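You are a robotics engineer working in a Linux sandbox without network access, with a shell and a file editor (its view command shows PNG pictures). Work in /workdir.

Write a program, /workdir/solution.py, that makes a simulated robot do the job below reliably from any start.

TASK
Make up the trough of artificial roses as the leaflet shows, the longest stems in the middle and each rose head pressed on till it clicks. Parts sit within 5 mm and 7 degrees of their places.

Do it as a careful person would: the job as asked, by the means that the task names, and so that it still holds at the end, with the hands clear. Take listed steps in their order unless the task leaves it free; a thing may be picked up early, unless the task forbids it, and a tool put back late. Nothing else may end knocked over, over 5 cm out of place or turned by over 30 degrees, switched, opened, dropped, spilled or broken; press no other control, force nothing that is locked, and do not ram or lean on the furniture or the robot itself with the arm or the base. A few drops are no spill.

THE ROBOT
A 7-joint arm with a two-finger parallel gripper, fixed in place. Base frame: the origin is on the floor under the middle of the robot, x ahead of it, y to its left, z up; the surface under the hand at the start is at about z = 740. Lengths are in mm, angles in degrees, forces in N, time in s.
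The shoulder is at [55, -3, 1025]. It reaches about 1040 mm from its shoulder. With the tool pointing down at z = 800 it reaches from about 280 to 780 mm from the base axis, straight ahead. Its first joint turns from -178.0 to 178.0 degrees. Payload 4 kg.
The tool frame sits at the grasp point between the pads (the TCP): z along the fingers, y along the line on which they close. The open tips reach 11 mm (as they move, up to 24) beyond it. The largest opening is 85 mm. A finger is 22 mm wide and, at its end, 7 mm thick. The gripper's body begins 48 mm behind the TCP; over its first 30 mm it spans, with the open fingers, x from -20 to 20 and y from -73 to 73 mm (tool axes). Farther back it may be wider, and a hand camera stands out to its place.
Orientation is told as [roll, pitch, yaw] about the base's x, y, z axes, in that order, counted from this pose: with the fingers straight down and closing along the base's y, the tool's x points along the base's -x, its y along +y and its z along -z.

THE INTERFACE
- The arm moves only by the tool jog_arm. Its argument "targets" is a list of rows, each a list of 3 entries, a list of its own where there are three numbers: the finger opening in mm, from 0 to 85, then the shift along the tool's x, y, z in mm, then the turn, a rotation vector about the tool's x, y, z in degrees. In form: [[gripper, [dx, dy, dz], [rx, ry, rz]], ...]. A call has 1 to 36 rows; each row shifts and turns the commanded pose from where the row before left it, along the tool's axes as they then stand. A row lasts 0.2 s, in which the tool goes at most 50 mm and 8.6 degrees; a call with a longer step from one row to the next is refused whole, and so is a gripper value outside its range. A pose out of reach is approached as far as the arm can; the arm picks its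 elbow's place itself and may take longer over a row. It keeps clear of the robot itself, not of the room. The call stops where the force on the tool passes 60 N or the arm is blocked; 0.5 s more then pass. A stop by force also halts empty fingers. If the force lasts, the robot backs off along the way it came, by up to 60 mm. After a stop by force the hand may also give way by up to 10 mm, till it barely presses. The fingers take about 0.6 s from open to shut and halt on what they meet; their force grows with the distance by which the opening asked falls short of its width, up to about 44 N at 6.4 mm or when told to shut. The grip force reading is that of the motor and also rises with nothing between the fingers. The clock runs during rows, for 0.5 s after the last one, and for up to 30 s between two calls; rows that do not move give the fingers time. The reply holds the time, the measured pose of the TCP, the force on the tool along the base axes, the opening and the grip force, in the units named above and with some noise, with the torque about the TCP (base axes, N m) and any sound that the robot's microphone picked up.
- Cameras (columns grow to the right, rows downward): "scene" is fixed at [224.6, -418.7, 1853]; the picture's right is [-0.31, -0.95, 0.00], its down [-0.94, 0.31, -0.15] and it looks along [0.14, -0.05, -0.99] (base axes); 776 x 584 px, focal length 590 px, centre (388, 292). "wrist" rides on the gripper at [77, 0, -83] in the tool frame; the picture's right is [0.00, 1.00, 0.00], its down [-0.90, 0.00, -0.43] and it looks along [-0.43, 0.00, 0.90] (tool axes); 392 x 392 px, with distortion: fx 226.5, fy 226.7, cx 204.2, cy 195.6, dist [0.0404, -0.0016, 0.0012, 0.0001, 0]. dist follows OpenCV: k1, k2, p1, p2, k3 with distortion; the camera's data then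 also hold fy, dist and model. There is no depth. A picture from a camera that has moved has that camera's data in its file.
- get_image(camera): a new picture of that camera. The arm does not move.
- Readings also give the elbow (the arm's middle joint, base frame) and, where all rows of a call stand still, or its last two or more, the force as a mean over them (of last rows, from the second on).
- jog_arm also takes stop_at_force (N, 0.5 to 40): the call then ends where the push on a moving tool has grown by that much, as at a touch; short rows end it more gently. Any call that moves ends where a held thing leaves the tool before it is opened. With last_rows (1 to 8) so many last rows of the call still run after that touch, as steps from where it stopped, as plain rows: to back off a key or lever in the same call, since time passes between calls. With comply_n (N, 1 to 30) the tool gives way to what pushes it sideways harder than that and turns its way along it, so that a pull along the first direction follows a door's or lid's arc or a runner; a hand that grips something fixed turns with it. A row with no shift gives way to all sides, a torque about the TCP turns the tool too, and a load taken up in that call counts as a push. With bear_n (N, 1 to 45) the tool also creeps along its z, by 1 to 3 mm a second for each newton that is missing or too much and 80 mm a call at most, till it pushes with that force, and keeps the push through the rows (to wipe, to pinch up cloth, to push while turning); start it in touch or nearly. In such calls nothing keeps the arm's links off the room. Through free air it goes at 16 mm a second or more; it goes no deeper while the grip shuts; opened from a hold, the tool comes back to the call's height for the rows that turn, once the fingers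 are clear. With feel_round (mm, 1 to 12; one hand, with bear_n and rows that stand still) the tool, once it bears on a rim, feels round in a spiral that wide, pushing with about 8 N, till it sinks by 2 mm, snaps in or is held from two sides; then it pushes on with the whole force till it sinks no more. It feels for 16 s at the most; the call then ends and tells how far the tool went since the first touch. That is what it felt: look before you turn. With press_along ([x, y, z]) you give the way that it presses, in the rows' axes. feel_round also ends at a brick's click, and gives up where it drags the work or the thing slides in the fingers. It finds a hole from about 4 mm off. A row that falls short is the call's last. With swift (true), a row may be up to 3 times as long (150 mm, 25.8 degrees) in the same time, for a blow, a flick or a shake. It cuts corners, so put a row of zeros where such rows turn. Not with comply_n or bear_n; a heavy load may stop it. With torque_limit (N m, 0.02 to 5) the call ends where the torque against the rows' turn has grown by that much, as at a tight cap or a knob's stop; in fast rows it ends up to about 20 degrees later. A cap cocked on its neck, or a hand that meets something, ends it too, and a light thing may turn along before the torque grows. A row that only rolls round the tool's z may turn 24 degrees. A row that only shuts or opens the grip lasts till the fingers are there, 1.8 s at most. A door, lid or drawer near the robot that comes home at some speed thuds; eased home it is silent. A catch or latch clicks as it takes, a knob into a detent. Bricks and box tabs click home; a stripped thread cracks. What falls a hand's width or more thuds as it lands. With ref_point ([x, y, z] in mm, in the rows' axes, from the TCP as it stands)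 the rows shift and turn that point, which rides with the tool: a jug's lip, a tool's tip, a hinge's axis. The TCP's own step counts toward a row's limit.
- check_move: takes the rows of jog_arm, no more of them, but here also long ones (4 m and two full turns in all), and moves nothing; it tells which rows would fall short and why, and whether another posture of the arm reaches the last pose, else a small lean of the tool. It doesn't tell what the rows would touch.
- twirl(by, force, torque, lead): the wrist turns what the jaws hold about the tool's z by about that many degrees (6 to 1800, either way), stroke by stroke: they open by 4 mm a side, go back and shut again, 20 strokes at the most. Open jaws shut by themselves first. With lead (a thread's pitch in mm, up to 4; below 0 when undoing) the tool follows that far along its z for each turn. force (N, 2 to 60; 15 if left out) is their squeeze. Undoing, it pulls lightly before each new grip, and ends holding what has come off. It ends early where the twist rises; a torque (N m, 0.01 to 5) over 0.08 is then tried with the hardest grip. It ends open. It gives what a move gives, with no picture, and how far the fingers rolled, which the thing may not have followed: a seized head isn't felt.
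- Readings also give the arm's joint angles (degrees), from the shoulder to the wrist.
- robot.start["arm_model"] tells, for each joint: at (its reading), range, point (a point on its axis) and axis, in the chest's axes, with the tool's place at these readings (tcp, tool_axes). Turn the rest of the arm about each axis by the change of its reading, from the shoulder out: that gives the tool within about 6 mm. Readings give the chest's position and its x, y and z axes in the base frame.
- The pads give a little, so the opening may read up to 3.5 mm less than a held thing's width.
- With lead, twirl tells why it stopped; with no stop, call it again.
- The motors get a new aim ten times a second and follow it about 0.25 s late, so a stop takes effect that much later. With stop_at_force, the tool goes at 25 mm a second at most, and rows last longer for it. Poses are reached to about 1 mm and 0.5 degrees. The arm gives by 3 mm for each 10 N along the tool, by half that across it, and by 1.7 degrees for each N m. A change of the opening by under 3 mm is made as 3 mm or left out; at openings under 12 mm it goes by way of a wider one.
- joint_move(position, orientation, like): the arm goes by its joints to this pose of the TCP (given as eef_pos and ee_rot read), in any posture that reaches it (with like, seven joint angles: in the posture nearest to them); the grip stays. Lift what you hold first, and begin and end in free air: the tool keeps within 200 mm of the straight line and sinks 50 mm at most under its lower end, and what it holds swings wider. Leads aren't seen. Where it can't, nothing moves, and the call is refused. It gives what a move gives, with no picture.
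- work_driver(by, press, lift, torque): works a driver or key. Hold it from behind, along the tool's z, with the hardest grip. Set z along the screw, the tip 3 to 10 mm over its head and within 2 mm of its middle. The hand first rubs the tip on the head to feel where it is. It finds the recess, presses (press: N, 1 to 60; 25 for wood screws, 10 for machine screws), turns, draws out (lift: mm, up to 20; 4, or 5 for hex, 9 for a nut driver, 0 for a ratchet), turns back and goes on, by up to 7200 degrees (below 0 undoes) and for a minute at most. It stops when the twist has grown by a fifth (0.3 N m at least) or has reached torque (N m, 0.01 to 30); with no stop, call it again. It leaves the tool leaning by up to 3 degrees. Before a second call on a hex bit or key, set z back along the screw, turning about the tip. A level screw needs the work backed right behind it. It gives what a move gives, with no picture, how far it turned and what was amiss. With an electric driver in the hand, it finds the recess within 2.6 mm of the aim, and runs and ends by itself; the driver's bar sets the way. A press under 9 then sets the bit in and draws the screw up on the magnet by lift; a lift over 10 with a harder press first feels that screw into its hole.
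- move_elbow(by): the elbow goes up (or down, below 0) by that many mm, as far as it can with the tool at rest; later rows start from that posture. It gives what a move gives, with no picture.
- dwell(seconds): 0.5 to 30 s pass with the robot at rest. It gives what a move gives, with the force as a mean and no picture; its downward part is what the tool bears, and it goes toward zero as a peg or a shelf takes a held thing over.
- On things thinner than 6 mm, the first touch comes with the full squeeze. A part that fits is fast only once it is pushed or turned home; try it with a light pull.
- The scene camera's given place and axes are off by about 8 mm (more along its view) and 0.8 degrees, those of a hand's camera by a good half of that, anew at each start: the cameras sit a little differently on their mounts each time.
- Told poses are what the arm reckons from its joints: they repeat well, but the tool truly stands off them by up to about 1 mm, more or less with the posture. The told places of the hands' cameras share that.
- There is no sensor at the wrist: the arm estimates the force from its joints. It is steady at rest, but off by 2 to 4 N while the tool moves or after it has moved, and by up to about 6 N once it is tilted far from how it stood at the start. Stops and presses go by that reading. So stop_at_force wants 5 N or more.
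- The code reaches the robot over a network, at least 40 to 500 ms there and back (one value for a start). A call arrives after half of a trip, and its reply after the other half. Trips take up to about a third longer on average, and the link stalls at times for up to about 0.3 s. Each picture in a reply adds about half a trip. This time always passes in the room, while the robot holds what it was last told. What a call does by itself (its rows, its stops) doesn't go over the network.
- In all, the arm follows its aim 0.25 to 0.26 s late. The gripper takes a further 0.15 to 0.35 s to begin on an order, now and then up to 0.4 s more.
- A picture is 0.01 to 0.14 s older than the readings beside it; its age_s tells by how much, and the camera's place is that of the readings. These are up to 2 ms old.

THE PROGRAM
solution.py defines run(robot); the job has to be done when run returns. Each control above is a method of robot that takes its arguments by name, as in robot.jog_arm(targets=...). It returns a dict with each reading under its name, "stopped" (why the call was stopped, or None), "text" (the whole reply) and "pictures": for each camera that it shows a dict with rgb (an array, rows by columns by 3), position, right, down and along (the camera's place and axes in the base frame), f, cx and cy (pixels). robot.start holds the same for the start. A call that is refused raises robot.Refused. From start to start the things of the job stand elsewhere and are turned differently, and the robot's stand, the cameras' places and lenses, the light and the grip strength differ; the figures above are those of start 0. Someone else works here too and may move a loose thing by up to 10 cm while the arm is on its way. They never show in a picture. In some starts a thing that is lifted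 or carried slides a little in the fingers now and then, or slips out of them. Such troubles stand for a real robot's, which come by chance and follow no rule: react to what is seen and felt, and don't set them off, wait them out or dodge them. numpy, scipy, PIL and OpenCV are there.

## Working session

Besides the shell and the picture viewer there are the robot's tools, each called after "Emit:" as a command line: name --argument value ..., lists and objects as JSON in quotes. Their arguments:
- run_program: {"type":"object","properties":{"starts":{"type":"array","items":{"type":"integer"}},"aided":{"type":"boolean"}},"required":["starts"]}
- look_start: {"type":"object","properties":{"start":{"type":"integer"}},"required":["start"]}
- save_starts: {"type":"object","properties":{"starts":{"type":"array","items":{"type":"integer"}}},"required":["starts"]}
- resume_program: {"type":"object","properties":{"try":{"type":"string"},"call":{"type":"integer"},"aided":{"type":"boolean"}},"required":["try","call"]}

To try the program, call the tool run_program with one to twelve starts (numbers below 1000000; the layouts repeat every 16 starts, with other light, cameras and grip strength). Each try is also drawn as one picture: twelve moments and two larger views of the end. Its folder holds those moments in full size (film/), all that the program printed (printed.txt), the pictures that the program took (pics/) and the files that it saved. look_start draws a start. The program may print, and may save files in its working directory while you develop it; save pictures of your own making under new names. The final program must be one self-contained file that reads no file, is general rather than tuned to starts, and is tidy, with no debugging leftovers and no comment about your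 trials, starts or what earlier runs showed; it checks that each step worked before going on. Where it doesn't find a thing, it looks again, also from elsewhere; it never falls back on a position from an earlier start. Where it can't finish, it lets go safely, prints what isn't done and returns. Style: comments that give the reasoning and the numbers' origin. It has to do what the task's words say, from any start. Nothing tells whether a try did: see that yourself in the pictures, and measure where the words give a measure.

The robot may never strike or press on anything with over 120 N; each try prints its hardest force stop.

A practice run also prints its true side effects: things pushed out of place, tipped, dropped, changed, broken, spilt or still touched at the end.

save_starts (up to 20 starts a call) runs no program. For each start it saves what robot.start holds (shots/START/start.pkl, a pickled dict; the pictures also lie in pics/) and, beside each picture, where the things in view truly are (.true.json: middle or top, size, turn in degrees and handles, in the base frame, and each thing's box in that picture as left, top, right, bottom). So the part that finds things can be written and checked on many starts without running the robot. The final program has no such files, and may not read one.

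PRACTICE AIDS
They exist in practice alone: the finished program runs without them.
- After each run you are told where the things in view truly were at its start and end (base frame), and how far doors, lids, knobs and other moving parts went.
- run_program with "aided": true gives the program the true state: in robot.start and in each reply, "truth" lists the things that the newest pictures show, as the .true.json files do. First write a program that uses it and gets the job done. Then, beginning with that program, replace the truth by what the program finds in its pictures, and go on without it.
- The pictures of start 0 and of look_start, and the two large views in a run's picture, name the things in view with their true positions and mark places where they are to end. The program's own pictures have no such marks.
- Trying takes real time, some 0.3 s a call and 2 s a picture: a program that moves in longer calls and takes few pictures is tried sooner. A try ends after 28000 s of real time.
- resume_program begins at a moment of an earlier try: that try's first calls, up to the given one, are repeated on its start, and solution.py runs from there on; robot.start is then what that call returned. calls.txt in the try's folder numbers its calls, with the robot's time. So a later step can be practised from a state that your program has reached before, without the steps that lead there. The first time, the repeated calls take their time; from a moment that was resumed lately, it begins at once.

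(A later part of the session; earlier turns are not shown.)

Emit:
run_program --starts '[130,100,101,102,103,104,105,107,109,111,112,113]' --aided true

```text
start 130: the program ran to its end; ended at 716 s after 431 calls; force stops 0; side effects: none; picture: runs/033_start130/film.png
truly, at the start (base frame, mm): moss block middle [472.0, -214.0, 774.0], turned 24.0 degrees; moss block middle [683.0, -510.0, 765.0], turned -119.0 degrees; short stem middle [600.0, -42.0, 815.0], turned -135.0 degrees; medium stem middle [656.0, -96.0, 831.0], turned -135.0 degrees; long stem middle [660.0, -208.0, 845.0], turned -135.0 degrees; long stem middle [603.0, -149.0, 846.0], turned -135.0 degrees; medium stem middle [713.0, -153.0, 831.0], turned -135.0 degrees; short stem middle [547.0, -95.0, 815.0], turned -135.0 degrees; yellow rose head middle [290.0, -460.0, 787.0], turned -135.0 degrees; pink rose head middle [293.0, -569.0, 787.0], turned -135.0 degrees; white rose head middle [233.0, -403.0, 787.0], turned -135.0 degrees; white rose head middle [237.0, -513.0, 787.0], turned -135.0 degrees; pink rose head middle [180.0, -456.0, 787.0], turned -135.0 degrees; yellow rose head middle [346.0, -516.0, 787.0], turned -135.0 degrees
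truly, at the end (base frame, mm): moss block middle [575.0, -325.0, 782.0], turned -135.0 degrees; moss block middle [566.0, -548.0, 769.0], turned 41.0 degrees; short stem middle [600.0, -42.0, 815.0], turned -135.0 degrees; medium stem middle [656.0, -96.0, 831.0], turned -135.0 degrees; long stem middle [660.0, -208.0, 845.0], turned -135.0 degrees; long stem middle [603.0, -149.0, 846.0], turned -135.0 degrees; medium stem middle [713.0, -153.0, 831.0], turned -135.0 degrees; short stem middle [547.0, -95.0, 815.0], turned -135.0 degrees; yellow rose head middle [290.0, -460.0, 787.0], turned -135.0 degrees; pink rose head middle [293.0, -569.0, 787.0], turned -135.0 degrees; white rose head middle [233.0, -403.0, 787.0], turned -135.0 degrees; white rose head middle [237.0, -513.0, 787.0], turned -135.0 degrees; pink rose head middle [180.0, -456.0, 787.0], turned -135.0 degrees; yellow rose head middle [346.0, -516.0, 787.0], turned -135.0 degrees; flower trough middle [521.0, -380.0, 772.0], turned -135.0 degrees; flower kit board middle [484.0, -343.0, 758.0], turned -135.0 degrees
Setback: a move ended early: DROPPED.
Setback: the moss block can't be reached.
Setback: the moss block can't be reached.
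Setback: the moss block can't be reached.
Setback: the moss block can't be reached.
Setback: the moss block can't be reached.
Not done: moss block, short stem, short stem, medium stem, medium stem, long stem, long stem, yellow rose head, yellow rose head, pink rose head, pink rose head, white rose head, white rose head, the check of rose 1, the check of rose 2, the check of rose 3, the check of rose 4, the check of rose 5, the check of rose 6.
pics 140 calls 431 cpu 249 wall 1201 clock 709.0

start 100: the program ran to its end; ended at 230 s after 145 calls; force stops 0; side effects: none; picture: runs/033_start100/film.png
truly, at the start (base frame, mm): moss block middle [368.0, -354.0, 774.0], turned -44.0 degrees; moss block middle [640.0, -504.0, 770.0], turned 101.0 degrees; short stem middle [565.0, -77.0, 815.0], turned -135.0 degrees; medium stem middle [621.0, -131.0, 831.0], turned -135.0 degrees; long stem middle [752.0, -266.0, 758.0], turned -116.0 degrees; long stem middle [568.0, -184.0, 846.0], turned -135.0 degrees; medium stem middle [707.0, -220.0, 767.0], turned -14.0 degrees; short stem middle [491.0, -143.0, 764.0], turned 22.0 degrees; yellow rose head middle [255.0, -495.0, 787.0], turned -135.0 degrees; pink rose head middle [258.0, -605.0, 787.0], turned -135.0 degrees; white rose head middle [198.0, -438.0, 787.0], turned -135.0 degrees; white rose head middle [202.0, -548.0, 787.0], turned -135.0 degrees; pink rose head middle [145.0, -491.0, 787.0], turned -135.0 degrees; yellow rose head middle [311.0, -552.0, 787.0], turned -135.0 degrees; flower trough middle [486.0, -415.0, 772.0], turned -135.0 degrees; flower kit board middle [449.0, -378.0, 758.0], turned -135.0 degrees
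truly, at the end (base frame, mm): moss block middle [439.0, -279.0, 774.0], turned -118.0 degrees; moss block middle [640.0, -504.0, 770.0], turned 101.0 degrees; short stem middle [565.0, -77.0, 815.0], turned -135.0 degrees; medium stem middle [621.0, -131.0, 831.0], turned -135.0 degrees; long stem middle [752.0, -266.0, 758.0], turned -116.0 degrees; long stem middle [568.0, -184.0, 846.0], turned -135.0 degrees; medium stem middle [707.0, -220.0, 767.0], turned -14.0 degrees; short stem middle [491.0, -143.0, 764.0], turned 22.0 degrees; yellow rose head middle [255.0, -495.0, 787.0], turned -135.0 degrees; pink rose head middle [258.0, -605.0, 787.0], turned -135.0 degrees; white rose head middle [198.0, -438.0, 787.0], turned -135.0 degrees; white rose head middle [202.0, -548.0, 787.0], turned -135.0 degrees; pink rose head middle [145.0, -491.0, 787.0], turned -135.0 degrees; yellow rose head middle [311.0, -552.0, 787.0], turned -135.0 degrees; flower kit board middle [449.0, -378.0, 758.0], turned -135.0 degrees; flower trough middle [486.0, -415.0, 772.0], turned -135.0 degrees
Setback: the moss block is not where it was.
CRASH ollow([pose for pose, s in zip(poses, stage) if s == k])
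  File "solution.py", line 2487, in follow
    note('DROPPED at', self.aim.p.round(), [(t['name'], t['centre'], t['tilt']) for t in self.robot.get_image(camera='wrist')['truth'] if t['tilt'] > 10])
                                                                                                                                          ~^^^^^^^^
KeyError: 'tilt'

pics 43 calls 145 cpu 42 wall 331 clock 215.9

start 101: the program ran to its end; ended at 751 s after 410 calls; force stops 0; side effects: none; picture: runs/033_start101/film.png
truly, at the start (base frame, mm): moss block middle [286.0, -416.0, 774.0], turned -146.0 degrees; moss block middle [377.0, -653.0, 774.0], turned -135.0 degrees; short stem middle [546.0, -131.0, 751.0], turned -42.0 degrees; medium stem middle [445.0, -111.0, 758.0], turned 160.0 degrees; long stem middle [519.0, -349.0, 845.0], turned -135.0 degrees; long stem middle [463.0, -292.0, 846.0], turned -135.0 degrees; medium stem middle [594.0, -336.0, 767.0], turned -117.0 degrees; short stem middle [372.0, -279.0, 765.0], turned -104.0 degrees; yellow rose head middle [148.0, -601.0, 787.0], turned -135.0 degrees; pink rose head middle [152.0, -711.0, 787.0], turned -135.0 degrees; white rose head middle [92.0, -544.0, 787.0], turned -135.0 degrees; white rose head middle [95.0, -654.0, 787.0], turned -135.0 degrees; pink rose head middle [39.0, -598.0, 787.0], turned -135.0 degrees; yellow rose head middle [205.0, -658.0, 787.0], turned -135.0 degrees; flower kit board middle [343.0, -484.0, 758.0], turned -135.0 degrees; flower trough middle [380.0, -521.0, 772.0], turned -135.0 degrees
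truly, at the end (base frame, mm): moss block middle [435.0, -465.0, 782.0], turned 44.0 degrees; moss block middle [322.0, -573.0, 782.0], turned 44.0 degrees; short stem middle [475.0, -432.0, 835.0], turned -155.0 degrees; medium stem middle [430.0, -464.0, 850.0], turned 73.0 degrees; long stem middle [519.0, -349.0, 845.0], turned -135.0 degrees; medium stem middle [780.0, -308.0, 758.0], turned 104.0 degrees; short stem middle [287.0, -606.0, 835.0], turned -41.0 degrees; yellow rose head middle [148.0, -601.0, 787.0], turned -135.0 degrees; pink rose head middle [152.0, -711.0, 787.0], turned -135.0 degrees; white rose head middle [92.0, -544.0, 787.0], turned -135.0 degrees; white rose head middle [95.0, -654.0, 787.0], turned -135.0 degrees; pink rose head middle [39.0, -598.0, 787.0], turned -135.0 degrees; yellow rose head middle [205.0, -658.0, 787.0], turned -135.0 degrees; yellow school t-shirt middle [802.0, -476.0, 772.0], its own corners (two of the hem, then the upper outer ends) [[873.0, -526.0, 742.0], [805.0, -485.0, 741.0], [838.0, -373.0, 741.0], [790.0, -569.0, 741.0]], the middle of its top edge [759.0, -393.0, 742.0], 20% lying open; flower trough middle [378.0, -519.0, 772.0], turned -136.0 degrees; flower kit board middle [343.0, -484.0, 758.0], turned -135.0 degrees
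truly, parts that move: pedal bin lid turns from 0 (shut) to 94 (open) degrees: -0 at the start, -0 to -0 on the way, -0 at the end
Setback: a move ended early: DROPPED.
CRASH ollow([pose for pose, s in zip(poses, stage) if s == k])
  File "solution.py", line 2487, in follow
    note('DROPPED at', self.aim.p.round(), [(t['name'], t['centre'], t['tilt']) for t in self.robot.get_image(camera='wrist')['truth'] if t['tilt'] > 10])
                                                                                                                                          ~^^^^^^^^
KeyError: 'tilt'

pics 102 calls 410 cpu 57 wall 1048 clock 736.3

start 102: the program ran to its end; ended at 710 s after 457 calls; force stops 0; side effects: none; picture: runs/033_start102/film.png
truly, at the start (base frame, mm): moss block middle [546.0, -483.0, 774.0], turned -135.0 degrees; moss block middle [412.0, -617.0, 774.0], turned -135.0 degrees; short stem middle [494.0, -148.0, 815.0], turned -135.0 degrees; medium stem middle [550.0, -202.0, 831.0], turned -135.0 degrees; long stem middle [554.0, -314.0, 845.0], turned -135.0 degrees; long stem middle [497.0, -255.0, 846.0], turned -135.0 degrees; medium stem middle [698.0, -358.0, 760.0], turned -114.0 degrees; short stem middle [441.0, -201.0, 815.0], turned -135.0 degrees; yellow rose head middle [184.0, -566.0, 787.0], turned -135.0 degrees; pink rose head middle [187.0, -675.0, 787.0], turned -135.0 degrees; white rose head middle [127.0, -509.0, 787.0], turned -135.0 degrees; white rose head middle [131.0, -619.0, 787.0], turned -135.0 degrees; pink rose head middle [74.0, -562.0, 787.0], turned -135.0 degrees; yellow rose head middle [240.0, -622.0, 787.0], turned -135.0 degrees; flower kit board middle [378.0, -449.0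, 758.0], turned -135.0 degrees; flower trough middle [415.0, -486.0, 772.0], turned -135.0 degrees
truly, at the end (base frame, mm): moss block middle [468.0, -431.0, 782.0], turned -135.0 degrees; moss block middle [360.0, -539.0, 782.0], turned -135.0 degrees; short stem middle [502.0, -391.0, 835.0], turned 29.0 degrees; medium stem middle [468.0, -433.0, 851.0], turned 166.0 degrees; long stem middle [554.0, -314.0, 845.0], turned -135.0 degrees; long stem middle [497.0, -255.0, 846.0], turned -135.0 degrees; medium stem middle [643.0, -269.0, 767.0], turned 152.0 degrees; short stem middle [321.0, -573.0, 835.0], turned 31.0 degrees; yellow rose head middle [184.0, -566.0, 787.0], turned -135.0 degrees; pink rose head middle [187.0, -675.0, 787.0], turned -135.0 degrees; white rose head middle [127.0, -509.0, 787.0], turned -135.0 degrees; white rose head middle [131.0, -619.0, 787.0], turned -135.0 degrees; pink rose head middle [74.0, -562.0, 787.0], turned -135.0 degrees; yellow rose head middle [240.0, -622.0, 787.0], turned -135.0 degrees; yellow school t-shirt middle [838.0, -441.0, 772.0], its own corners (two of the hem, then the upper outer ends) [[908.0, -491.0, 742.0], [841.0, -450.0, 741.0], [873.0, -337.0, 741.0], [826.0, -534.0, 741.0]], the middle of its top edge [794.0, -358.0, 742.0], 20% lying open; flower kit board middle [378.0, -449.0, 758.0], turned -135.0 degrees
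Setback: the moss block is not where it was.
Setback: a move ended early: DROPPED.
CRASH ollow([pose for pose, s in zip(poses, stage) if s == k])
  File "solution.py", line 2487, in follow
    note('DROPPED at', self.aim.p.round(), [(t['name'], t['centre'], t['tilt']) for t in self.robot.get_image(camera='wrist')['truth'] if t['tilt'] > 10])
                                                                                                                                          ~^^^^^^^^
KeyError: 'tilt'

pics 128 calls 457 cpu 134 wall 1091 clock 696.4

start 103: the program ran to its end; ended at 1501 s after 821 calls; force stops 0; side effects: none; picture: runs/033_start103/film.png
truly, at the start (base frame, mm): moss block middle [244.0, -385.0, 774.0], turned -114.0 degrees; moss block middle [377.0, -582.0, 774.0], turned -135.0 degrees; short stem middle [459.0, -113.0, 815.0], turned -135.0 degrees; medium stem middle [515.0, -167.0, 831.0], turned -135.0 degrees; long stem middle [519.0, -279.0, 845.0], turned -135.0 degrees; long stem middle [462.0, -219.0, 846.0], turned -135.0 degrees; medium stem middle [571.0, -223.0, 831.0], turned -135.0 degrees; short stem middle [406.0, -166.0, 815.0], turned -135.0 degrees; yellow rose head middle [148.0, -530.0, 787.0], turned -135.0 degrees; pink rose head middle [152.0, -640.0, 787.0], turned -135.0 degrees; white rose head middle [92.0, -474.0, 787.0], turned -135.0 degrees; white rose head middle [95.0, -583.0, 787.0], turned -135.0 degrees; pink rose head middle [39.0, -527.0, 787.0], turned -135.0 degrees; yellow rose head middle [205.0, -587.0, 787.0], turned -135.0 degrees; flower kit board middle [343.0, -414.0, 758.0], turned -135.0 degrees; flower trough middle [380.0, -451.0, 772.0], turned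 -135.0 degrees
truly, at the end (base frame, mm): moss block middle [435.0, -395.0, 782.0], turned -135.0 degrees; moss block middle [324.0, -505.0, 782.0], turned -135.0 degrees; short stem middle [286.0, -539.0, 835.0], turned 31.0 degrees; medium stem middle [515.0, -167.0, 831.0], turned -135.0 degrees; long stem middle [519.0, -279.0, 845.0], turned -135.0 degrees; long stem middle [462.0, -219.0, 846.0], turned -135.0 degrees; medium stem middle [364.0, -474.0, 821.0], turned 158.0 degrees; short stem middle [469.0, -354.0, 835.0], turned 45.0 degrees; yellow rose head middle [148.0, -530.0, 787.0], turned -135.0 degrees; pink rose head middle [152.0, -640.0, 787.0], turned -135.0 degrees; white rose head middle [92.0, -474.0, 787.0], turned -135.0 degrees; white rose head middle [95.0, -583.0, 787.0], turned -135.0 degrees; pink rose head middle [39.0, -527.0, 787.0], turned -135.0 degrees; yellow rose head middle [205.0, -587.0, 787.0], turned -135.0 degrees; flower trough middle [379.0, -450.0, 772.0], turned -135.0 degrees; flower kit board middle [343.0, -414.0, 758.0], turned -135.0 degrees
Setback: the moss block did not come up.
Setback: a move ended early: DROPPED.
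Setback: the fingers did not close on the short stem.
Setback: the medium stem is not where it was.
Setback: the stem does not go into its hole.
Setback: the hand met something on its way to the medium stem.
Setback: the short stem is not where it was.
Not done: medium stem, medium stem, long stem, long stem, yellow rose head, yellow rose head, pink rose head, pink rose head, white rose head, white rose head, the check of rose 1, the check of rose 2, the check of rose 3, the check of rose 4, the check of rose 5, the check of rose 6.
pics 228 calls 821 cpu 237 wall 1968 clock 1497.1

start 104: the program ran to its end; ended at 2270 s after 1296 calls; force stops 0; side effects: none; picture: runs/033_start104/film.png
truly, at the start (base frame, mm): moss block middle [409.0, -344.0, 774.0], turned -150.0 degrees; moss block middle [447.0, -582.0, 774.0], turned -135.0 degrees; short stem middle [530.0, -113.0, 815.0], turned -135.0 degrees; medium stem middle [585.0, -167.0, 831.0], turned -135.0 degrees; long stem middle [717.0, -339.0, 764.0], turned 69.0 degrees; long stem middle [532.0, -219.0, 846.0], turned -135.0 degrees; medium stem middle [693.0, -235.0, 767.0], turned -20.0 degrees; short stem middle [477.0, -166.0, 815.0], turned -135.0 degrees; yellow rose head middle [219.0, -530.0, 787.0], turned -135.0 degrees; pink rose head middle [223.0, -640.0, 787.0], turned -135.0 degrees; white rose head middle [163.0, -474.0, 787.0], turned -135.0 degrees; white rose head middle [166.0, -583.0, 787.0], turned -135.0 degrees; pink rose head middle [109.0, -527.0, 787.0], turned -135.0 degrees; yellow rose head middle [276.0, -587.0, 787.0], turned -135.0 degrees; flower kit board middle [414.0, -414.0, 758.0], turned -135.0 degrees; flower trough middle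 [450.0, -451.0, 772.0], turned -135.0 degrees
truly, at the end (base frame, mm): moss block middle [504.0, -395.0, 782.0], turned 44.0 degrees; moss block middle [394.0, -503.0, 782.0], turned -135.0 degrees; short stem middle [353.0, -540.0, 835.0], turned 75.0 degrees; medium stem middle [507.0, -395.0, 850.0], turned -79.0 degrees; long stem middle [429.0, -467.0, 866.0], turned 78.0 degrees; long stem middle [464.0, -429.0, 865.0], turned 46.0 degrees; medium stem middle [392.0, -500.0, 850.0], turned 41.0 degrees; short stem middle [539.0, -356.0, 835.0], turned 29.0 degrees; yellow rose head middle [354.0, -543.0, 911.0], turned -162.0 degrees; pink rose head middle [223.0, -640.0, 787.0], turned -135.0 degrees; white rose head middle [163.0, -474.0, 787.0], turned -135.0 degrees; white rose head middle [166.0, -583.0, 787.0], turned -135.0 degrees; pink rose head middle [109.0, -527.0, 787.0], turned -135.0 degrees; yellow rose head middle [541.0, -359.0, 910.0], turned -135.0 degrees; flower trough middle [449.0, -450.0, 772.0], turned -135.0 degrees; flower kit board middle [414.0, -414.0, 758.0], turned -135.0 degrees
Setback: a move ended early: DROPPED.
Setback: a move ended early: DROPPED.
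Setback: a move ended early: DROPPED.
Setback: a move ended early: DROPPED.
Setback: the pictures lack: yellow rose head.
Setback: the pictures lack: yellow rose head.
Setback: the pictures lack: yellow rose head.
Setback: the pictures lack: yellow rose head.
Setback: the pictures lack: yellow rose head.
Not done: yellow rose head, pink rose head, pink rose head, white rose head, white rose head, the check of rose 1, the check of rose 2, the check of rose 3, the check of rose 4, the check of rose 5, the check of rose 6.
pics 347 calls 1296 cpu 313 wall 3018 clock 2258.8

start 105: the program ran to its end; ended at 1288 s after 895 calls; force stops 0; side effects: rose bloom on the floor; picture: runs/033_start105/film.png
truly, at the start (base frame, mm): moss block middle [262.0, -520.0, 774.0], turned -143.0 degrees; moss block middle [501.0, -605.0, 772.0], turned -8.0 degrees; short stem middle [495.0, -140.0, 756.0], turned 45.0 degrees; medium stem middle [515.0, -237.0, 831.0], turned -135.0 degrees; long stem middle [519.0, -349.0, 845.0], turned -135.0 degrees; long stem middle [462.0, -290.0, 846.0], turned -135.0 degrees; medium stem middle [571.0, -294.0, 831.0], turned -135.0 degrees; short stem middle [406.0, -236.0, 815.0], turned -135.0 degrees; yellow rose head middle [148.0, -601.0, 787.0], turned -135.0 degrees; pink rose head middle [152.0, -711.0, 787.0], turned -135.0 degrees; white rose head middle [92.0, -544.0, 787.0], turned -135.0 degrees; white rose head middle [95.0, -654.0, 787.0], turned -135.0 degrees; pink rose head middle [39.0, -598.0, 787.0], turned -135.0 degrees; yellow rose head middle [205.0, -658.0, 787.0], turned -135.0 degrees; flower kit board middle [343.0, -484.0, 758.0], turned -135.0 degrees
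truly, at the end (base frame, mm): moss block middle [434.0, -466.0, 782.0], turned -135.0 degrees; moss block middle [325.0, -577.0, 782.0], turned -135.0 degrees; short stem middle [285.0, -611.0, 835.0], turned 60.0 degrees; medium stem middle [328.0, -576.0, 850.0], turned -70.0 degrees; long stem middle [395.0, -500.0, 865.0], turned 48.0 degrees; long stem middle [363.0, -544.0, 865.0], turned -163.0 degrees; medium stem middle [438.0, -466.0, 850.0], turned -84.0 degrees; short stem middle [469.0, -434.0, 835.0], turned 153.0 degrees; yellow rose head middle [4.0, -211.0, 63.0], turned -113.0 degrees; pink rose head middle [152.0, -711.0, 787.0], turned -135.0 degrees; white rose head middle [92.0, -545.0, 787.0], turned -135.0 degrees; white rose head middle [95.0, -654.0, 787.0], turned -135.0 degrees; pink rose head middle [39.0, -598.0, 787.0], turned -135.0 degrees; yellow rose head middle [471.0, -433.0, 910.0], turned -135.0 degrees; flower kit board middle [343.0, -484.0, 758.0], turned -135.0 degrees; flower trough middle [379.0, -521.0, 772.0], turned -135.0 degrees
Setback: a move ended early: DROPPED.
Setback: a move ended early: DROPPED.
Setback: a move ended early: DROPPED.
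Setback: the pictures lack: yellow rose head.
Setback: the pictures lack: yellow rose head.
Setback: the pictures lack: yellow rose head.
Setback: the pictures lack: yellow rose head.
Setback: the pictures lack: yellow rose head.
Not done: yellow rose head, pink rose head, pink rose head, white rose head, white rose head, the check of rose 1, the check of rose 2, the check of rose 3, the check of rose 4, the check of rose 5, the check of rose 6.
pics 252 calls 895 cpu 196 wall 1873 clock 1284.0

start 107: the program ran to its end; ended at 1648 s after 1072 calls; force stops 0; side effects: none; picture: runs/033_start107/film.png
truly, at the start (base frame, mm): moss block middle [370.0, -204.0, 774.0], turned -62.0 degrees; moss block middle [539.0, -431.0, 770.0], turned -127.0 degrees; short stem middle [459.0, -42.0, 815.0], turned -135.0 degrees; medium stem middle [515.0, -96.0, 831.0], turned -135.0 degrees; long stem middle [519.0, -208.0, 845.0], turned -135.0 degrees; long stem middle [462.0, -149.0, 846.0], turned -135.0 degrees; medium stem middle [571.0, -152.0, 831.0], turned -135.0 degrees; short stem middle [406.0, -95.0, 815.0], turned -135.0 degrees; yellow rose head middle [148.0, -460.0, 787.0], turned -135.0 degrees; pink rose head middle [152.0, -569.0, 787.0], turned -135.0 degrees; white rose head middle [92.0, -403.0, 787.0], turned -135.0 degrees; white rose head middle [95.0, -513.0, 787.0], turned -135.0 degrees; pink rose head middle [39.0, -456.0, 787.0], turned -135.0 degrees; yellow rose head middle [205.0, -516.0, 787.0], turned -135.0 degrees; flower kit board middle [343.0, -343.0, 758.0], turned -135.0 degrees; flower trough middle [380.0, -380.0, 772.0], turned -135.0 degrees
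truly, at the end (base frame, mm): moss block middle [436.0, -325.0, 782.0], turned -135.0 degrees; moss block middle [325.0, -434.0, 782.0], turned -135.0 degrees; short stem middle [293.0, -469.0, 835.0], turned -91.0 degrees; medium stem middle [329.0, -433.0, 850.0], turned -91.0 degrees; long stem middle [400.0, -357.0, 865.0], turned -6.0 degrees; long stem middle [360.0, -401.0, 865.0], turned 153.0 degrees; yellow rose head middle [290.0, -468.0, 910.0], turned -90.0 degrees; pink rose head middle [325.0, -434.0, 940.0], turned 111.0 degrees; white rose head middle [361.0, -397.0, 970.0], turned -90.0 degrees; flower trough middle [380.0, -380.0, 772.0], turned -135.0 degrees; flower kit board middle [343.0, -343.0, 758.0], turned -135.0 degrees
Setback: a move ended early: DROPPED.
Setback: a move ended early: DROPPED.
Setback: a move ended early: DROPPED.
Setback: a move ended early: DROPPED.
Setback: the hand met something on its way to the pink rose head.
The trough is made up.
pics 283 calls 1072 cpu 203 wall 2380 clock 1644.5

start 109: the program ran to its end; ended at 1922 s after 1194 calls; force stops 0; side effects: none; picture: runs/033_start109/film.png
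truly, at the start (base frame, mm): moss block middle [368.0, -241.0, 774.0], turned 54.0 degrees; moss block middle [602.0, -536.0, 765.0], turned -154.0 degrees; short stem middle [530.0, -42.0, 815.0], turned -135.0 degrees; medium stem middle [585.0, -96.0, 831.0], turned -135.0 degrees; long stem middle [720.0, -228.0, 764.0], turned 104.0 degrees; long stem middle [532.0, -149.0, 846.0], turned -135.0 degrees; medium stem middle [691.0, -161.0, 767.0], turned -140.0 degrees; short stem middle [477.0, -95.0, 815.0], turned -135.0 degrees; yellow rose head middle [219.0, -460.0, 787.0], turned -135.0 degrees; pink rose head middle [223.0, -569.0, 787.0], turned -135.0 degrees; white rose head middle [163.0, -403.0, 787.0], turned -135.0 degrees; white rose head middle [166.0, -513.0, 787.0], turned -135.0 degrees; pink rose head middle [110.0, -456.0, 787.0], turned -135.0 degrees; yellow rose head middle [276.0, -516.0, 787.0], turned -135.0 degrees; flower kit board middle [414.0, -343.0, 758.0], turned -135.0 degrees; flower trough middle [450.0, -380.0, 772.0], turned -135.0 degrees
truly, at the end (base frame, mm): moss block middle [505.0, -327.0, 782.0], turned 45.0 degrees; moss block middle [396.0, -435.0, 782.0], turned 45.0 degrees; short stem middle [538.0, -287.0, 835.0], turned 32.0 degrees; medium stem middle [503.0, -330.0, 850.0], turned 154.0 degrees; long stem middle [429.0, -397.0, 865.0], turned 70.0 degrees; long stem middle [465.0, -360.0, 865.0], turned 46.0 degrees; medium stem middle [392.0, -437.0, 850.0], turned 123.0 degrees; short stem middle [358.0, -468.0, 836.0], turned 30.0 degrees; yellow rose head middle [539.0, -292.0, 910.0], turned 17.0 degrees; pink rose head middle [396.0, -435.0, 940.0], turned -105.0 degrees; white rose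 head middle [432.0, -398.0, 970.0], turned -90.0 degrees; white rose head middle [468.0, -363.0, 970.0], turned -90.0 degrees; pink rose head middle [504.0, -327.0, 940.0], turned -90.0 degrees; yellow rose head middle [362.0, -472.0, 910.0], turned -45.0 degrees; flower trough middle [450.0, -380.0, 772.0], turned -135.0 degrees; flower kit board middle [414.0, -343.0, 758.0], turned -135.0 degrees
Setback: a move ended early: DROPPED.
Setback: a move ended early: DROPPED.
Setback: a move ended early: DROPPED.
Setback: a move ended early: DROPPED.
The trough is made up.
pics 283 calls 1194 cpu 227 wall 2697 clock 1914.2

start 111: the program ran to its end; ended at 162 s after 121 calls; force stops 0; side effects: none; picture: runs/033_start111/film.png
truly, at the start (base frame, mm): moss block middle [375.0, -320.0, 774.0], turned 8.0 degrees; moss block middle [620.0, -484.0, 772.0], turned -40.0 degrees; short stem middle [565.0, -77.0, 815.0], turned -135.0 degrees; medium stem middle [621.0, -131.0, 831.0], turned -135.0 degrees; long stem middle [625.0, -243.0, 845.0], turned -135.0 degrees; long stem middle [568.0, -184.0, 846.0], turned -135.0 degrees; medium stem middle [677.0, -188.0, 831.0], turned -135.0 degrees; short stem middle [512.0, -130.0, 815.0], turned -135.0 degrees; yellow rose head middle [254.0, -495.0, 787.0], turned -135.0 degrees; pink rose head middle [258.0, -605.0, 787.0], turned -135.0 degrees; white rose head middle [198.0, -438.0, 787.0], turned -135.0 degrees; white rose head middle [201.0, -548.0, 787.0], turned -135.0 degrees; pink rose head middle [145.0, -491.0, 787.0], turned -135.0 degrees; yellow rose head middle [311.0, -552.0, 787.0], turned -135.0 degrees; flower trough middle [486.0, -415.0, 772.0], turned -135.0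 degrees; flower kit board middle [449.0, -378.0, 758.0], turned -135.0 degrees
truly, at the end (base frame, mm): moss block middle [539.0, -360.0, 782.0], turned -135.0 degrees; moss block middle [591.0, -492.0, 773.0], turned -79.0 degrees; short stem middle [565.0, -77.0, 815.0], turned -135.0 degrees; medium stem middle [621.0, -131.0, 831.0], turned -135.0 degrees; long stem middle [625.0, -243.0, 845.0], turned -135.0 degrees; long stem middle [568.0, -184.0, 846.0], turned -135.0 degrees; medium stem middle [677.0, -188.0, 831.0], turned -135.0 degrees; short stem middle [512.0, -130.0, 815.0], turned -135.0 degrees; yellow rose head middle [254.0, -495.0, 787.0], turned -135.0 degrees; pink rose head middle [258.0, -605.0, 787.0], turned -135.0 degrees; white rose head middle [198.0, -438.0, 787.0], turned -135.0 degrees; white rose head middle [201.0, -548.0, 787.0], turned -135.0 degrees; pink rose head middle [145.0, -491.0, 787.0], turned -135.0 degrees; yellow rose head middle [311.0, -552.0, 787.0], turned -135.0 degrees; flower trough middle [485.0, -415.0, 772.0], turned -135.0 degrees; flower kit board middle [449.0, -378.0, 758.0], turned -135.0 degrees
CRASH ollow([pose for pose, s in zip(poses, stage) if s == k])
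  File "solution.py", line 2487, in follow
    note('DROPPED at', self.aim.p.round(), [(t['name'], t['centre'], t['tilt']) for t in self.robot.get_image(camera='wrist')['truth'] if t['tilt'] > 10])
                                                                                                                                          ~^^^^^^^^
KeyError: 'tilt'

pics 36 calls 121 cpu 18 wall 265 clock 151.7

start 112: the program ran to its end; ended at 1252 s after 681 calls; force stops 0; side effects: rose stem on the floor; picture: runs/033_start112/film.png
truly, at the start (base frame, mm): moss block middle [416.0, -408.0, 774.0], turned -107.0 degrees; moss block middle [447.0, -653.0, 774.0], turned -135.0 degrees; short stem middle [530.0, -183.0, 815.0], turned -135.0 degrees; medium stem middle [585.0, -237.0, 831.0], turned -135.0 degrees; long stem middle [590.0, -349.0, 845.0], turned -135.0 degrees; long stem middle [532.0, -290.0, 846.0], turned -135.0 degrees; medium stem middle [642.0, -294.0, 831.0], turned -135.0 degrees; short stem middle [476.0, -236.0, 815.0], turned -135.0 degrees; yellow rose head middle [219.0, -601.0, 787.0], turned -135.0 degrees; pink rose head middle [223.0, -711.0, 787.0], turned -135.0 degrees; white rose head middle [163.0, -545.0, 787.0], turned -135.0 degrees; white rose head middle [166.0, -654.0, 787.0], turned -135.0 degrees; pink rose head middle [109.0, -598.0, 787.0], turned -135.0 degrees; yellow rose head middle [276.0, -658.0, 787.0], turned -135.0 degrees; flower kit board middle [414.0, -484.0, 758.0], turned -135.0 degrees; flower trough middle [450.0, -521.0, 772.0], turned -135.0 degrees
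truly, at the end (base frame, mm): moss block middle [503.0, -466.0, 782.0], turned -135.0 degrees; moss block middle [393.0, -576.0, 782.0], turned -135.0 degrees; short stem middle [353.0, -611.0, 835.0], turned 60.0 degrees; long stem middle [590.0, -349.0, 845.0], turned -135.0 degrees; long stem middle [532.0, -290.0, 846.0], turned -135.0 degrees; medium stem middle [642.0, -294.0, 831.0], turned -135.0 degrees; short stem middle [542.0, -427.0, 835.0], turned -34.0 degrees; yellow rose head middle [219.0, -601.0, 787.0], turned -135.0 degrees; pink rose head middle [223.0, -711.0, 787.0], turned -135.0 degrees; white rose head middle [162.0, -545.0, 787.0], turned -135.0 degrees; white rose head middle [166.0, -654.0, 787.0], turned -135.0 degrees; pink rose head middle [109.0, -598.0, 787.0], turned -135.0 degrees; yellow rose head middle [276.0, -658.0, 787.0], turned -135.0 degrees; flower trough middle [449.0, -521.0, 772.0], turned -135.0 degrees; flower kit board middle [414.0, -484.0, 758.0], turned -135.0 degrees
Setback: a move ended early: DROPPED.
Setback: a move ended early: DROPPED.
Setback: the pictures lack: long stem, long stem, medium stem.
Setback: the pictures lack: long stem, medium stem.
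Setback: the pictures lack: long stem, long stem, medium stem.
Setback: the pictures lack: medium stem, long stem, medium stem.
Setback: the pictures lack: long stem, medium stem.
Not done: medium stem, medium stem, long stem, long stem, yellow rose head, yellow rose head, pink rose head, pink rose head, white rose head, white rose head, the check of rose 1, the check of rose 2, the check of rose 3, the check of rose 4, the check of rose 5, the check of rose 6.
pics 202 calls 681 cpu 421 wall 1860 clock 1248.8

start 113: the program ran to its end; ended at 1019 s after 646 calls; force stops 0; side effects: rose stem on the floor; picture: runs/033_start113/film.png
truly, at the start (base frame, mm): moss block middle [582.0, -377.0, 774.0], turned -135.0 degrees; moss block middle [447.0, -511.0, 774.0], turned -135.0 degrees; short stem middle [530.0, -42.0, 815.0], turned -135.0 degrees; medium stem middle [585.0, -96.0, 831.0], turned -135.0 degrees; long stem middle [590.0, -208.0, 845.0], turned -135.0 degrees; long stem middle [533.0, -151.0, 845.0], turned -135.0 degrees; medium stem middle [642.0, -153.0, 831.0], turned -135.0 degrees; short stem middle [476.0, -95.0, 815.0], turned -135.0 degrees; yellow rose head middle [219.0, -460.0, 787.0], turned -135.0 degrees; pink rose head middle [223.0, -569.0, 787.0], turned -135.0 degrees; white rose head middle [163.0, -403.0, 787.0], turned -135.0 degrees; white rose head middle [166.0, -513.0, 787.0], turned -135.0 degrees; pink rose head middle [110.0, -456.0, 787.0], turned -135.0 degrees; yellow rose head middle [276.0, -516.0, 787.0], turned -135.0 degrees; flower kit board middle [414.0, -343.0, 758.0], turned -135.0 degrees; flower trough middle [450.0, -380.0, 772.0], turned -135.0 degrees
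truly, at the end (base frame, mm): moss block middle [504.0, -325.0, 782.0], turned -135.0 degrees; moss block middle [395.0, -433.0, 782.0], turned -135.0 degrees; short stem middle [530.0, -42.0, 815.0], turned -135.0 degrees; medium stem middle [585.0, -96.0, 831.0], turned -135.0 degrees; long stem middle [590.0, -208.0, 845.0], turned -135.0 degrees; long stem middle [533.0, -151.0, 845.0], turned -135.0 degrees; medium stem middle [642.0, -153.0, 831.0], turned -135.0 degrees; short stem middle [321.0, -176.0, 11.0], turned 179.0 degrees; yellow rose head middle [219.0, -460.0, 787.0], turned -135.0 degrees; pink rose head middle [223.0, -569.0, 787.0], turned -135.0 degrees; white rose head middle [163.0, -403.0, 787.0], turned -135.0 degrees; white rose head middle [166.0, -513.0, 787.0], turned -135.0 degrees; pink rose head middle [109.0, -456.0, 787.0], turned -135.0 degrees; yellow rose head middle [276.0, -516.0, 787.0], turned -135.0 degrees; flower trough middle [449.0, -379.0, 772.0], turned -135.0 degrees
Setback: the moss block did not come up.
Setback: a move ended early: DROPPED.
Setback: the pictures lack: short stem.
Setback: the pictures lack: short stem.
Setback: the pictures lack: short stem.
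Setback: the pictures lack: short stem.
Setback: the pictures lack: short stem.
Not done: short stem, short stem, medium stem, medium stem, long stem, long stem, yellow rose head, yellow rose head, pink rose head, pink rose head, white rose head, white rose head, the check of rose 1, the check of rose 2, the check of rose 3, the check of rose 4, the check of rose 5, the check of rose 6.
pics 202 calls 646 cpu 261 wall 1547 clock 1015.6
```

```bash
cd /workdir; sed -i "s/if t\['tilt'\] > 10/if t.get('tilt', 0) > 10/" dev/debug.py; grep -H "DROPPED at" runs/033_*/notes.txt | cut -c10-190; echo; grep -v "^    [^m]" runs/033_start130/notes.txt | grep -v "    medium" | cut -c1-170 | sed -n 18,44p
```

```text
start100/notes.txt:    note('DROPPED at', self.aim.p.round(), [(t['name'], t['centre'], t['tilt']) for t in self.robot.get_image(camera='wrist')['truth'] if t['tilt'] > 10])
start101/notes.txt:[114|p33] DROPPED at [ 291. -563.  886.] [('short stem', [546.0, -131.0, 751.0], 81), ('medium stem', [445.0, -111.0, 758.0], 88), ('medium stem', [594.0, -336.0,
start101/notes.txt:    note('DROPPED at', self.aim.p.round(), [(t['name'], t['centre'], t['tilt']) for t in self.robot.get_image(camera='wrist')['truth'] if t['tilt'] > 10])
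start102/notes.txt:[205|p62] DROPPED at [ 298. -379.  911.] [('medium stem', [698.0, -358.0, 760.0], 105)]
start102/notes.txt:    note('DROPPED at', self.aim.p.round(), [(t['name'], t['centre'], t['tilt']) for t in self.robot.get_image(camera='wrist')['truth'] if t['tilt'] > 10])
start103/notes.txt:[130|p34] DROPPED at [ 342. -615.  813.] []
start103/notes.txt:[332|p85] DROPPED at [ 431. -422. 1007.] [('medium stem', [373.0, -462.0, 821.0], 81)]
start104/notes.txt:[86|p24] DROPPED at [ 501. -375.  899.] [('long stem', [717.0, -339.0, 764.0], 101), ('medium stem', [693.0, -235.0, 767.0], 74)]
start104/notes.txt:[262|p70] DROPPED at [ 360. -436.  959.] [('short stem', [310.0, -396.0, 760.0], 81), ('long stem', [717.0, -339.0, 764.0], 101), ('medium stem', [693.0, -235.0, 
start104/notes.txt:[582|p140] DROPPED at [ 223. -490.  899.] [('yellow rose head', [239.0, -479.0, 766.0], 57)]
start104/notes.txt:[705|p175] DROPPED at [ 354. -541.  948.] []
start105/notes.txt:[130|p37] DROPPED at [ 483. -595.  874.] [('short stem', [495.0, -140.0, 756.0], 81)]
start105/notes.txt:[415|p106] DROPPED at [ 369. -475. 1002.] [('long stem', [252.0, -498.0, 759.0], 96)]
start105/notes.txt:[640|p156] DROPPED at [ 297. -528.  982.] [('yellow rose head', [4.0, -211.0, 63.0], 58)]
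start107/notes.txt:[111|p33] DROPPED at [ 429. -321.  873.] [('moss block', [539.0, -431.0, 770.0], 14)]
start107/notes.txt:[402|p106] DROPPED at [ 405. -278. 1006.] [('long stem', [398.0, -240.0, 787.0], 68)]
start107/notes.txt:[694|p170] DROPPED at [ 247. -418.  976.] []
start107/notes.txt:[782|p196] DROPPED at [ 391. -475.  986.] []
start109/notes.txt:[135|p38] DROPPED at [ 594. -525.  894.] [('long stem', [720.0, -228.0, 764.0], 101), ('medium stem', [691.0, -161.0, 767.0], 81)]
start109/notes.txt:[392|p101] DROPPED at [ 512. -227.  988.] [('long stem', [720.0, -229.0, 764.0], 101), ('medium stem', [445.0, -227.0, 761.0], 99)]
start109/notes.txt:[657|p159] DROPPED at [ 399. -314.  951.] [('yellow rose head', [386.0, -314.0, 766.0], 57)]
start109/notes.txt:[748|p185] DROPPED at [ 299. -463.  886.] [('yellow rose head', [386.0, -314.0, 766.0], 57), ('yellow rose head', [185.0, -382.0, 766.0], 57)]
start111/notes.txt:    note('DROPPED at', self.aim.p.round(), [(t['name'], t['centre'], t['tilt']) for t in self.robot.get_image(camera='wrist')['truth'] if t['tilt'] > 10])
start112/notes.txt:[112|p34] DROPPED at [ 435. -642.  903.] []
start112/notes.txt:[329|p83] DROPPED at [ 483. -268. 1008.] [('medium stem', [335.0, -193.0, 25.0], 95)]
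start113/notes.txt:[138|p40] DROPPED at [ 448. -510.  813.] []
start113/notes.txt:[284|p80] DROPPED at [ 437. -113. 1041.] [('short stem', [318.0, -201.0, 26.0], 90)]
start130/notes.txt:[124|p35] DROPPED at [ 545. -407.  939.] [('moss block', [566.0, -548.0, 769.0], 169)]

[107|p32] grip moss block inf None (85.0,) 0.0s
[107|p32] grip moss block 57.0 (array([ 0.,  0., 29.]), 15) (72,) 1.0s
[113|p34] measure 8 [33, 34] moss block err[ 0.7  0.5 -0.3] t0.0/0 q0.86 moved 0.9
[113|p34] grip moss block 77.0 (array([ 0.,  0., 29.]), 18) (72,) 0.7s
[117|p35] measure 9 [33, 34, 35, 35, 35] moss block err[ 0.9  1.3 -1.1] t0.0/0 q0.87 moved 1.1
[124|p35] DROPPED at [ 545. -407.  939.] [('moss block', [566.0, -548.0, 769.0], 169)]
[124|p35] PRINT Setback: a move ended early: DROPPED.
[152|p45] measure 10 [36, 37, 38, 39, 40, 41, 42, 43, 44, 45] trough [ 520.4 -379.1  772.3] t0.0 q0.78 moved 0.8
[182|p55] survey table 739.7 zeros [ 0.    0.04 -0.02  0.    0.02 -0.    0.01] missing [] 
    moss block err[ 1.8  0.5 -4.7] t171.5/169 
[182|p55] ===== seat_block 1 clock 296.7
[182|p55] grip moss block inf None (85.0,) 0.0s
[182|p55] grip moss block inf None (85.0,) 0.0s
[187|p57] measure 12 [56, 57] moss block err[-0.5  0.9 -1.8] t170.7/169 q0.85 moved 3.8
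[187|p57] grip moss block inf None (85.0,) 0.0s
[187|p57] PRINT Setback: the moss block can't be reached.
[215|p67] measure 13 [58, 59, 60, 61, 62, 63, 64, 65, 66, 67] trough [ 520.7 -378.8  772.1] t0.0 q0.82 moved 0.5
[244|p77] survey table 739.7 zeros [ 0.    0.04 -0.02  0.    0.02 -0.    0.01] missing [] 
    moss block err[ 1.2  0.7 -3.8] t171.5/169 
[244|p77] ===== seat_block 1 clock 384.5
[244|p77] grip moss block inf None (85.0,) 0.0s
[244|p77] grip moss block inf None (85.0,) 0.0s
[249|p79] measure 15 [78, 79] moss block err[-0.1  1.3 -2. ] t170.6/169 q0.77 moved 2.3
[249|p79] grip moss block inf None (85.0,) 0.0s
[249|p79] PRINT Setback: the moss block can't be reached.
[277|p89] measure 16 [80, 81, 82, 83, 84, 85, 86, 87, 88, 89] trough [ 520.6 -378.8  772.2] t0.0 q0.92 moved 0.2
[306|p99] survey table 739.7 zeros [ 0.    0.04 -0.02  0.    0.02 -0.    0.01] missing [] 
```

```bash
cd /workdir; ls runs/033_start130/film | tail -4; python3 - <<'E'
from PIL import Image
ims=[Image.open(f'/workdir/runs/033_start{s}/film.png') for s in (130,104,103)]
W=Image.new('RGB',(1600,400))
for k,i in enumerate(ims): W.paste(i.crop((54,600,586,1000)),(k*533,0))
W.save('/tmp/a.png')
E
```

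```text
08_350s.png
09_440s.png
10_589s.png
11_716s.png
```

View /tmp/a.png

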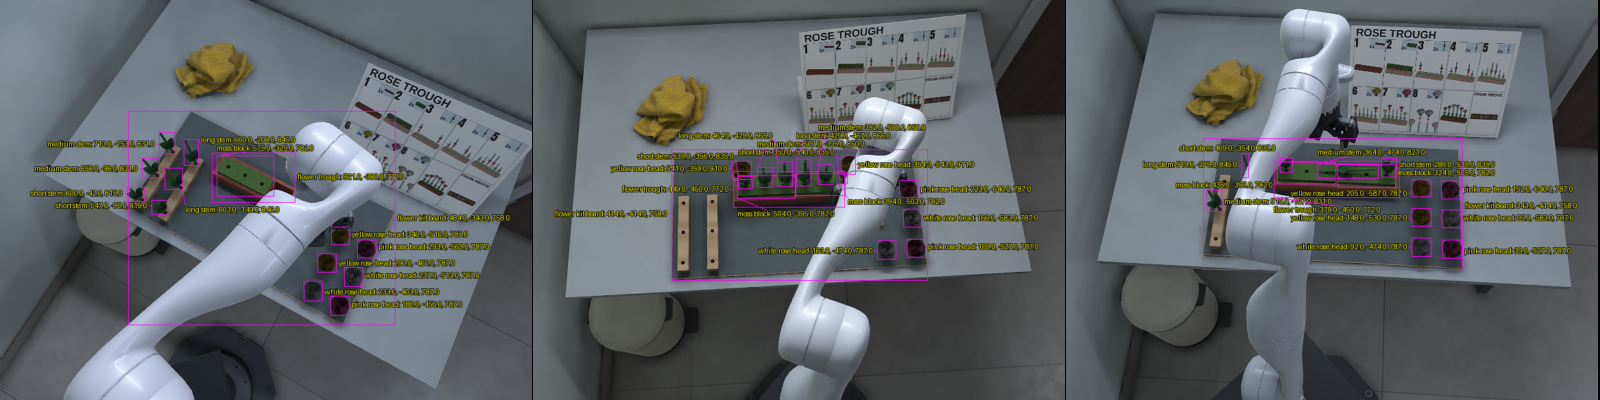

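```bash
cd /workdir; awk '/^\[332/{f=1} f' runs/033_start103/notes.txt | grep -vE "^    (pink|white|yellow|trough|long)" | cut -c1-175 | head -64
```

```text
[332|p85] DROPPED at [ 431. -422. 1007.] [('medium stem', [373.0, -462.0, 821.0], 81)]
[332|p85] PRINT Setback: a move ended early: DROPPED.
[359|p95] measure 36 [86, 87, 88, 89, 90, 91, 92, 93, 94, 95] trough [ 380.  -448.9  772.4] t0.0 q0.95 moved 0.9
[389|p104] survey table 740.2 zeros [ 0.    0.    0.    0.04 -0.02  0.04 -0.01] missing [] 
    short stem!!medium stem err[12.9 25.4 17.3] t80.4/81 
    medium stem err[-2.8  4.2 -0.2] t1.8/2 
    short stem!!medium stem err[ 54.5  27.1 -19.3] t91.6/81 
    medium stem err[ 0.1  7.4 -8.8] t57.9/81 
[389|p104] ===== plant_stem 1 clock 705.2
[389|p104] grip medium stem 39.0 (array([  5.,  -6., 149.]), 45) (34,) 0.1s
[389|p104] grip short stem 57.0 (array([  6., -19.,  37.]), 90) (34,) 3.2s
[395|p106] measure 38 [105, 106] short stem!!medium stem err[14.  22.4 15.7] t86.5/81 q0.94 moved 9.6
[395|p106] grip short stem 56.0 (array([  6., -18.,  37.]), 90) (34,) 2.9s
[398|p107] measure 39 [105, 106, 107, 107, 107] short stem!!medium stem err[17.2 18.9 23. ] t90.2/81 q1.00 moved 13.3
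[403|p107] PRINT Setback: the fingers did not close on the short stem.
[429|p117] measure 40 [108, 109, 110, 111, 112, 113, 114, 115, 116, 117] trough [ 380.  -449.1  772.6] t0.0 q0.96 moved 0.3
[455|p124] survey table 740.2 zeros [ 0.    0.    0.    0.04 -0.02  0.04 -0.01] missing [] 
    medium stem err[-3.3  3.6 -0.3] t2.0/2 
    medium stem err[ 2.8 22.7 40.7] t90.9/81 
    short stem!!medium stem err[ 31.4   6.3 -27.7] t96.8/81 
[455|p124] ===== plant_stem 1 clock 830.1
[455|p124] grip medium stem 8.0 (array([ 10.,  -0., 127.]), 58) (34,) 0.1s
[461|p126] measure FAILED 42 [125, 126] medium stem err[ 2.8 22.7 40.7] t90.9/81
[468|p128] measure FAILED 43 [125, 126, 127, 128] medium stem err[ 2.8 22.7 40.7] t90.9/81
[475|p130] measure FAILED 44 [125, 126, 127, 128, 129, 130] medium stem err[ 2.8 22.7 40.7] t90.9/81
[475|p130] PRINT Setback: the medium stem is not where it was.
[500|p140] measure 45 [131, 132, 133, 134, 135, 136, 137, 138, 139, 140] trough [ 379.8 -448.9  772.8] t0.0 q0.92 moved 0.3
[529|p150] survey table 740.2 zeros [ 0.    0.    0.    0.04 -0.02  0.04 -0.01] missing [] 
    medium stem err[-17.5  -0.2  23. ] t89.2/81 
    medium stem err[-3.2  4.2 -0.3] t1.9/2 
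[529|p150] ===== plant_stem 1 clock 971.2
[529|p150] grip medium stem 15.0 (array([  0., -11., 105.]), 70) (34,) 0.0s
[535|p152] measure 47 [151, 152] medium stem err[-12.4  -5.4  18.6] t89.3/81 q0.84 moved 8.2
[535|p152] grip medium stem 15.0 (array([  0., -11., 105.]), 70) (34,) 0.0s
[540|p153] measure 48 [151, 152, 153, 153, 153] medium stem err[-12.3  -5.5  18.5] t89.3/81 q0.84 moved 0.2
[548|p154] gauge 49 medium stem err[-17.3  -3.7  15.6] t0.3/7 q0.30 tip moved [ 0. -0.  0.] [-0.  0. -0.]
[550|p155] gauge 50 medium stem err[-17.1  -3.8  15.4] t0.2/8 q0.30 tip moved [-0.  0.  0.] [ 0. -0. -0.]
[559|p157] measure 51 [156, 157] trough err[0.9 0.7 0.7] t0.0/0 q0.83 moved 0.5
[566|p158] jog_arm stopped in row 3: the force on the tool changed by as much as was asked; the commanded pose now lies on the row's line, as far along as the tool got [-2.  1
[566|p158] lower left 47.5 force [-1.7  1.3  3. ]
[569|p159] gauge 52 medium stem err[-16.   -3.3  14.3] t1.2/7 q0.50 tip moved [1.3 0.7 1. ] [-0.1 -0.   0.3]
[571|p160] gauge 53 medium stem err[-16.   -3.4  13.8] t0.0/7 q0.30 tip moved [ 0. -0.  0.] [-0. -0. -0.]
[581|p162] measure 54 [161, 162] trough err[0.7 0.7 0.7] t0.0/0 q0.83 moved 0.2
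[589|p163] jog_arm stopped in row 4: the force on the tool changed by as much as was asked; the commanded pose now lies on the row's line, as far along as the tool got [-2.  2
[589|p163] lower left 49.0 force [-2.3  1.8  0.2]
[592|p164] gauge 55 medium stem err[-14.   -3.4  10.3] t0.5/3 q0.77 tip moved [ 7.  -0.4  0.5] [ 0.1  0.  -0.4]
[594|p165] gauge 56 medium stem err[-11.8  -3.2   8.8] t0.3/4 q0.57 tip moved [ 0.4 -0.   2.6] [ 0.  -0.1  0.2]
[601|p167] measure 57 [166, 167] trough err[0.9 0.5 0.7] t0.0/0 q0.88 moved 0.3
[608|p168] jog_arm stopped in row 4: the force on the tool changed by as much as was asked; the commanded pose now lies on the row's line, as far along as the tool got [-1.  0
[608|p168] lower left 38.0 force [-0.6  0.4  1.2]
[611|p169] gauge 58 medium stem err[-12.3  -3.    8.9] t0.5/3 q0.58 tip moved [-3.7 -0.1 -0.6] [ 0.   0.  -0.2]
[613|p170] gauge 59 medium stem err[-12.2  -3.9   9.4] t0.4/3 q0.60 tip moved [-0.2 -0.1 -0.1] [ 0.  -0.   0.1]
[619|p172] measure 60 [171, 172] trough err[1.  0.7 0.7] t0.0/0 q0.89 moved 0.2
[627|p173] jog_arm stopped in row 3: the force on the tool changed by as much as was asked; the commanded pose now lies on the row's line, as far along as the tool got [-2.  2
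[627|p173] lower left 48.1 force [-1.5  1.5 -1.4]
[631|p174] gauge 61 medium stem err[-10.2  -3.6  13.9] t0.3/1 q0.76 tip moved [ 2.9 -0.4 -1.9] [ 0.1  0.  -0.3]
[634|p175] gauge 62 medium stem err[-10.6  -3.2   5.2] t0.3/1 q0.72 tip moved [ 8.3 -0.   2.9] [-0.   0.  -0.1]
[641|p177] measure 63 [176, 177] trough err[0.8 0.7 0.6] t0.0/0 q0.84 moved 0.2
[650|p178] jog_arm stopped in row 6: the force on the tool changed by as much as was asked; the commanded pose now lies on the row's line, as far along as the tool got [-2.  2
[650|p178] lower left 29.9 force [-1.8  1.6  1.4]
[651|p178] PRINT Setback: the stem does not go into its hole.
[659|p179] lower left 0.4 force [-1.1  0.8  1.3]
[687|p189] measure 64 [180, 181, 182, 183, 184, 185, 186, 187, 188, 189] trough [ 380.2 -448.9  772.8] t0.0 q0.94 moved 0.6
[714|p196] survey table 740.2 zeros [ 0.    0.    0.    0.04 -0.02  0.04 -0.01] missing [] 
```

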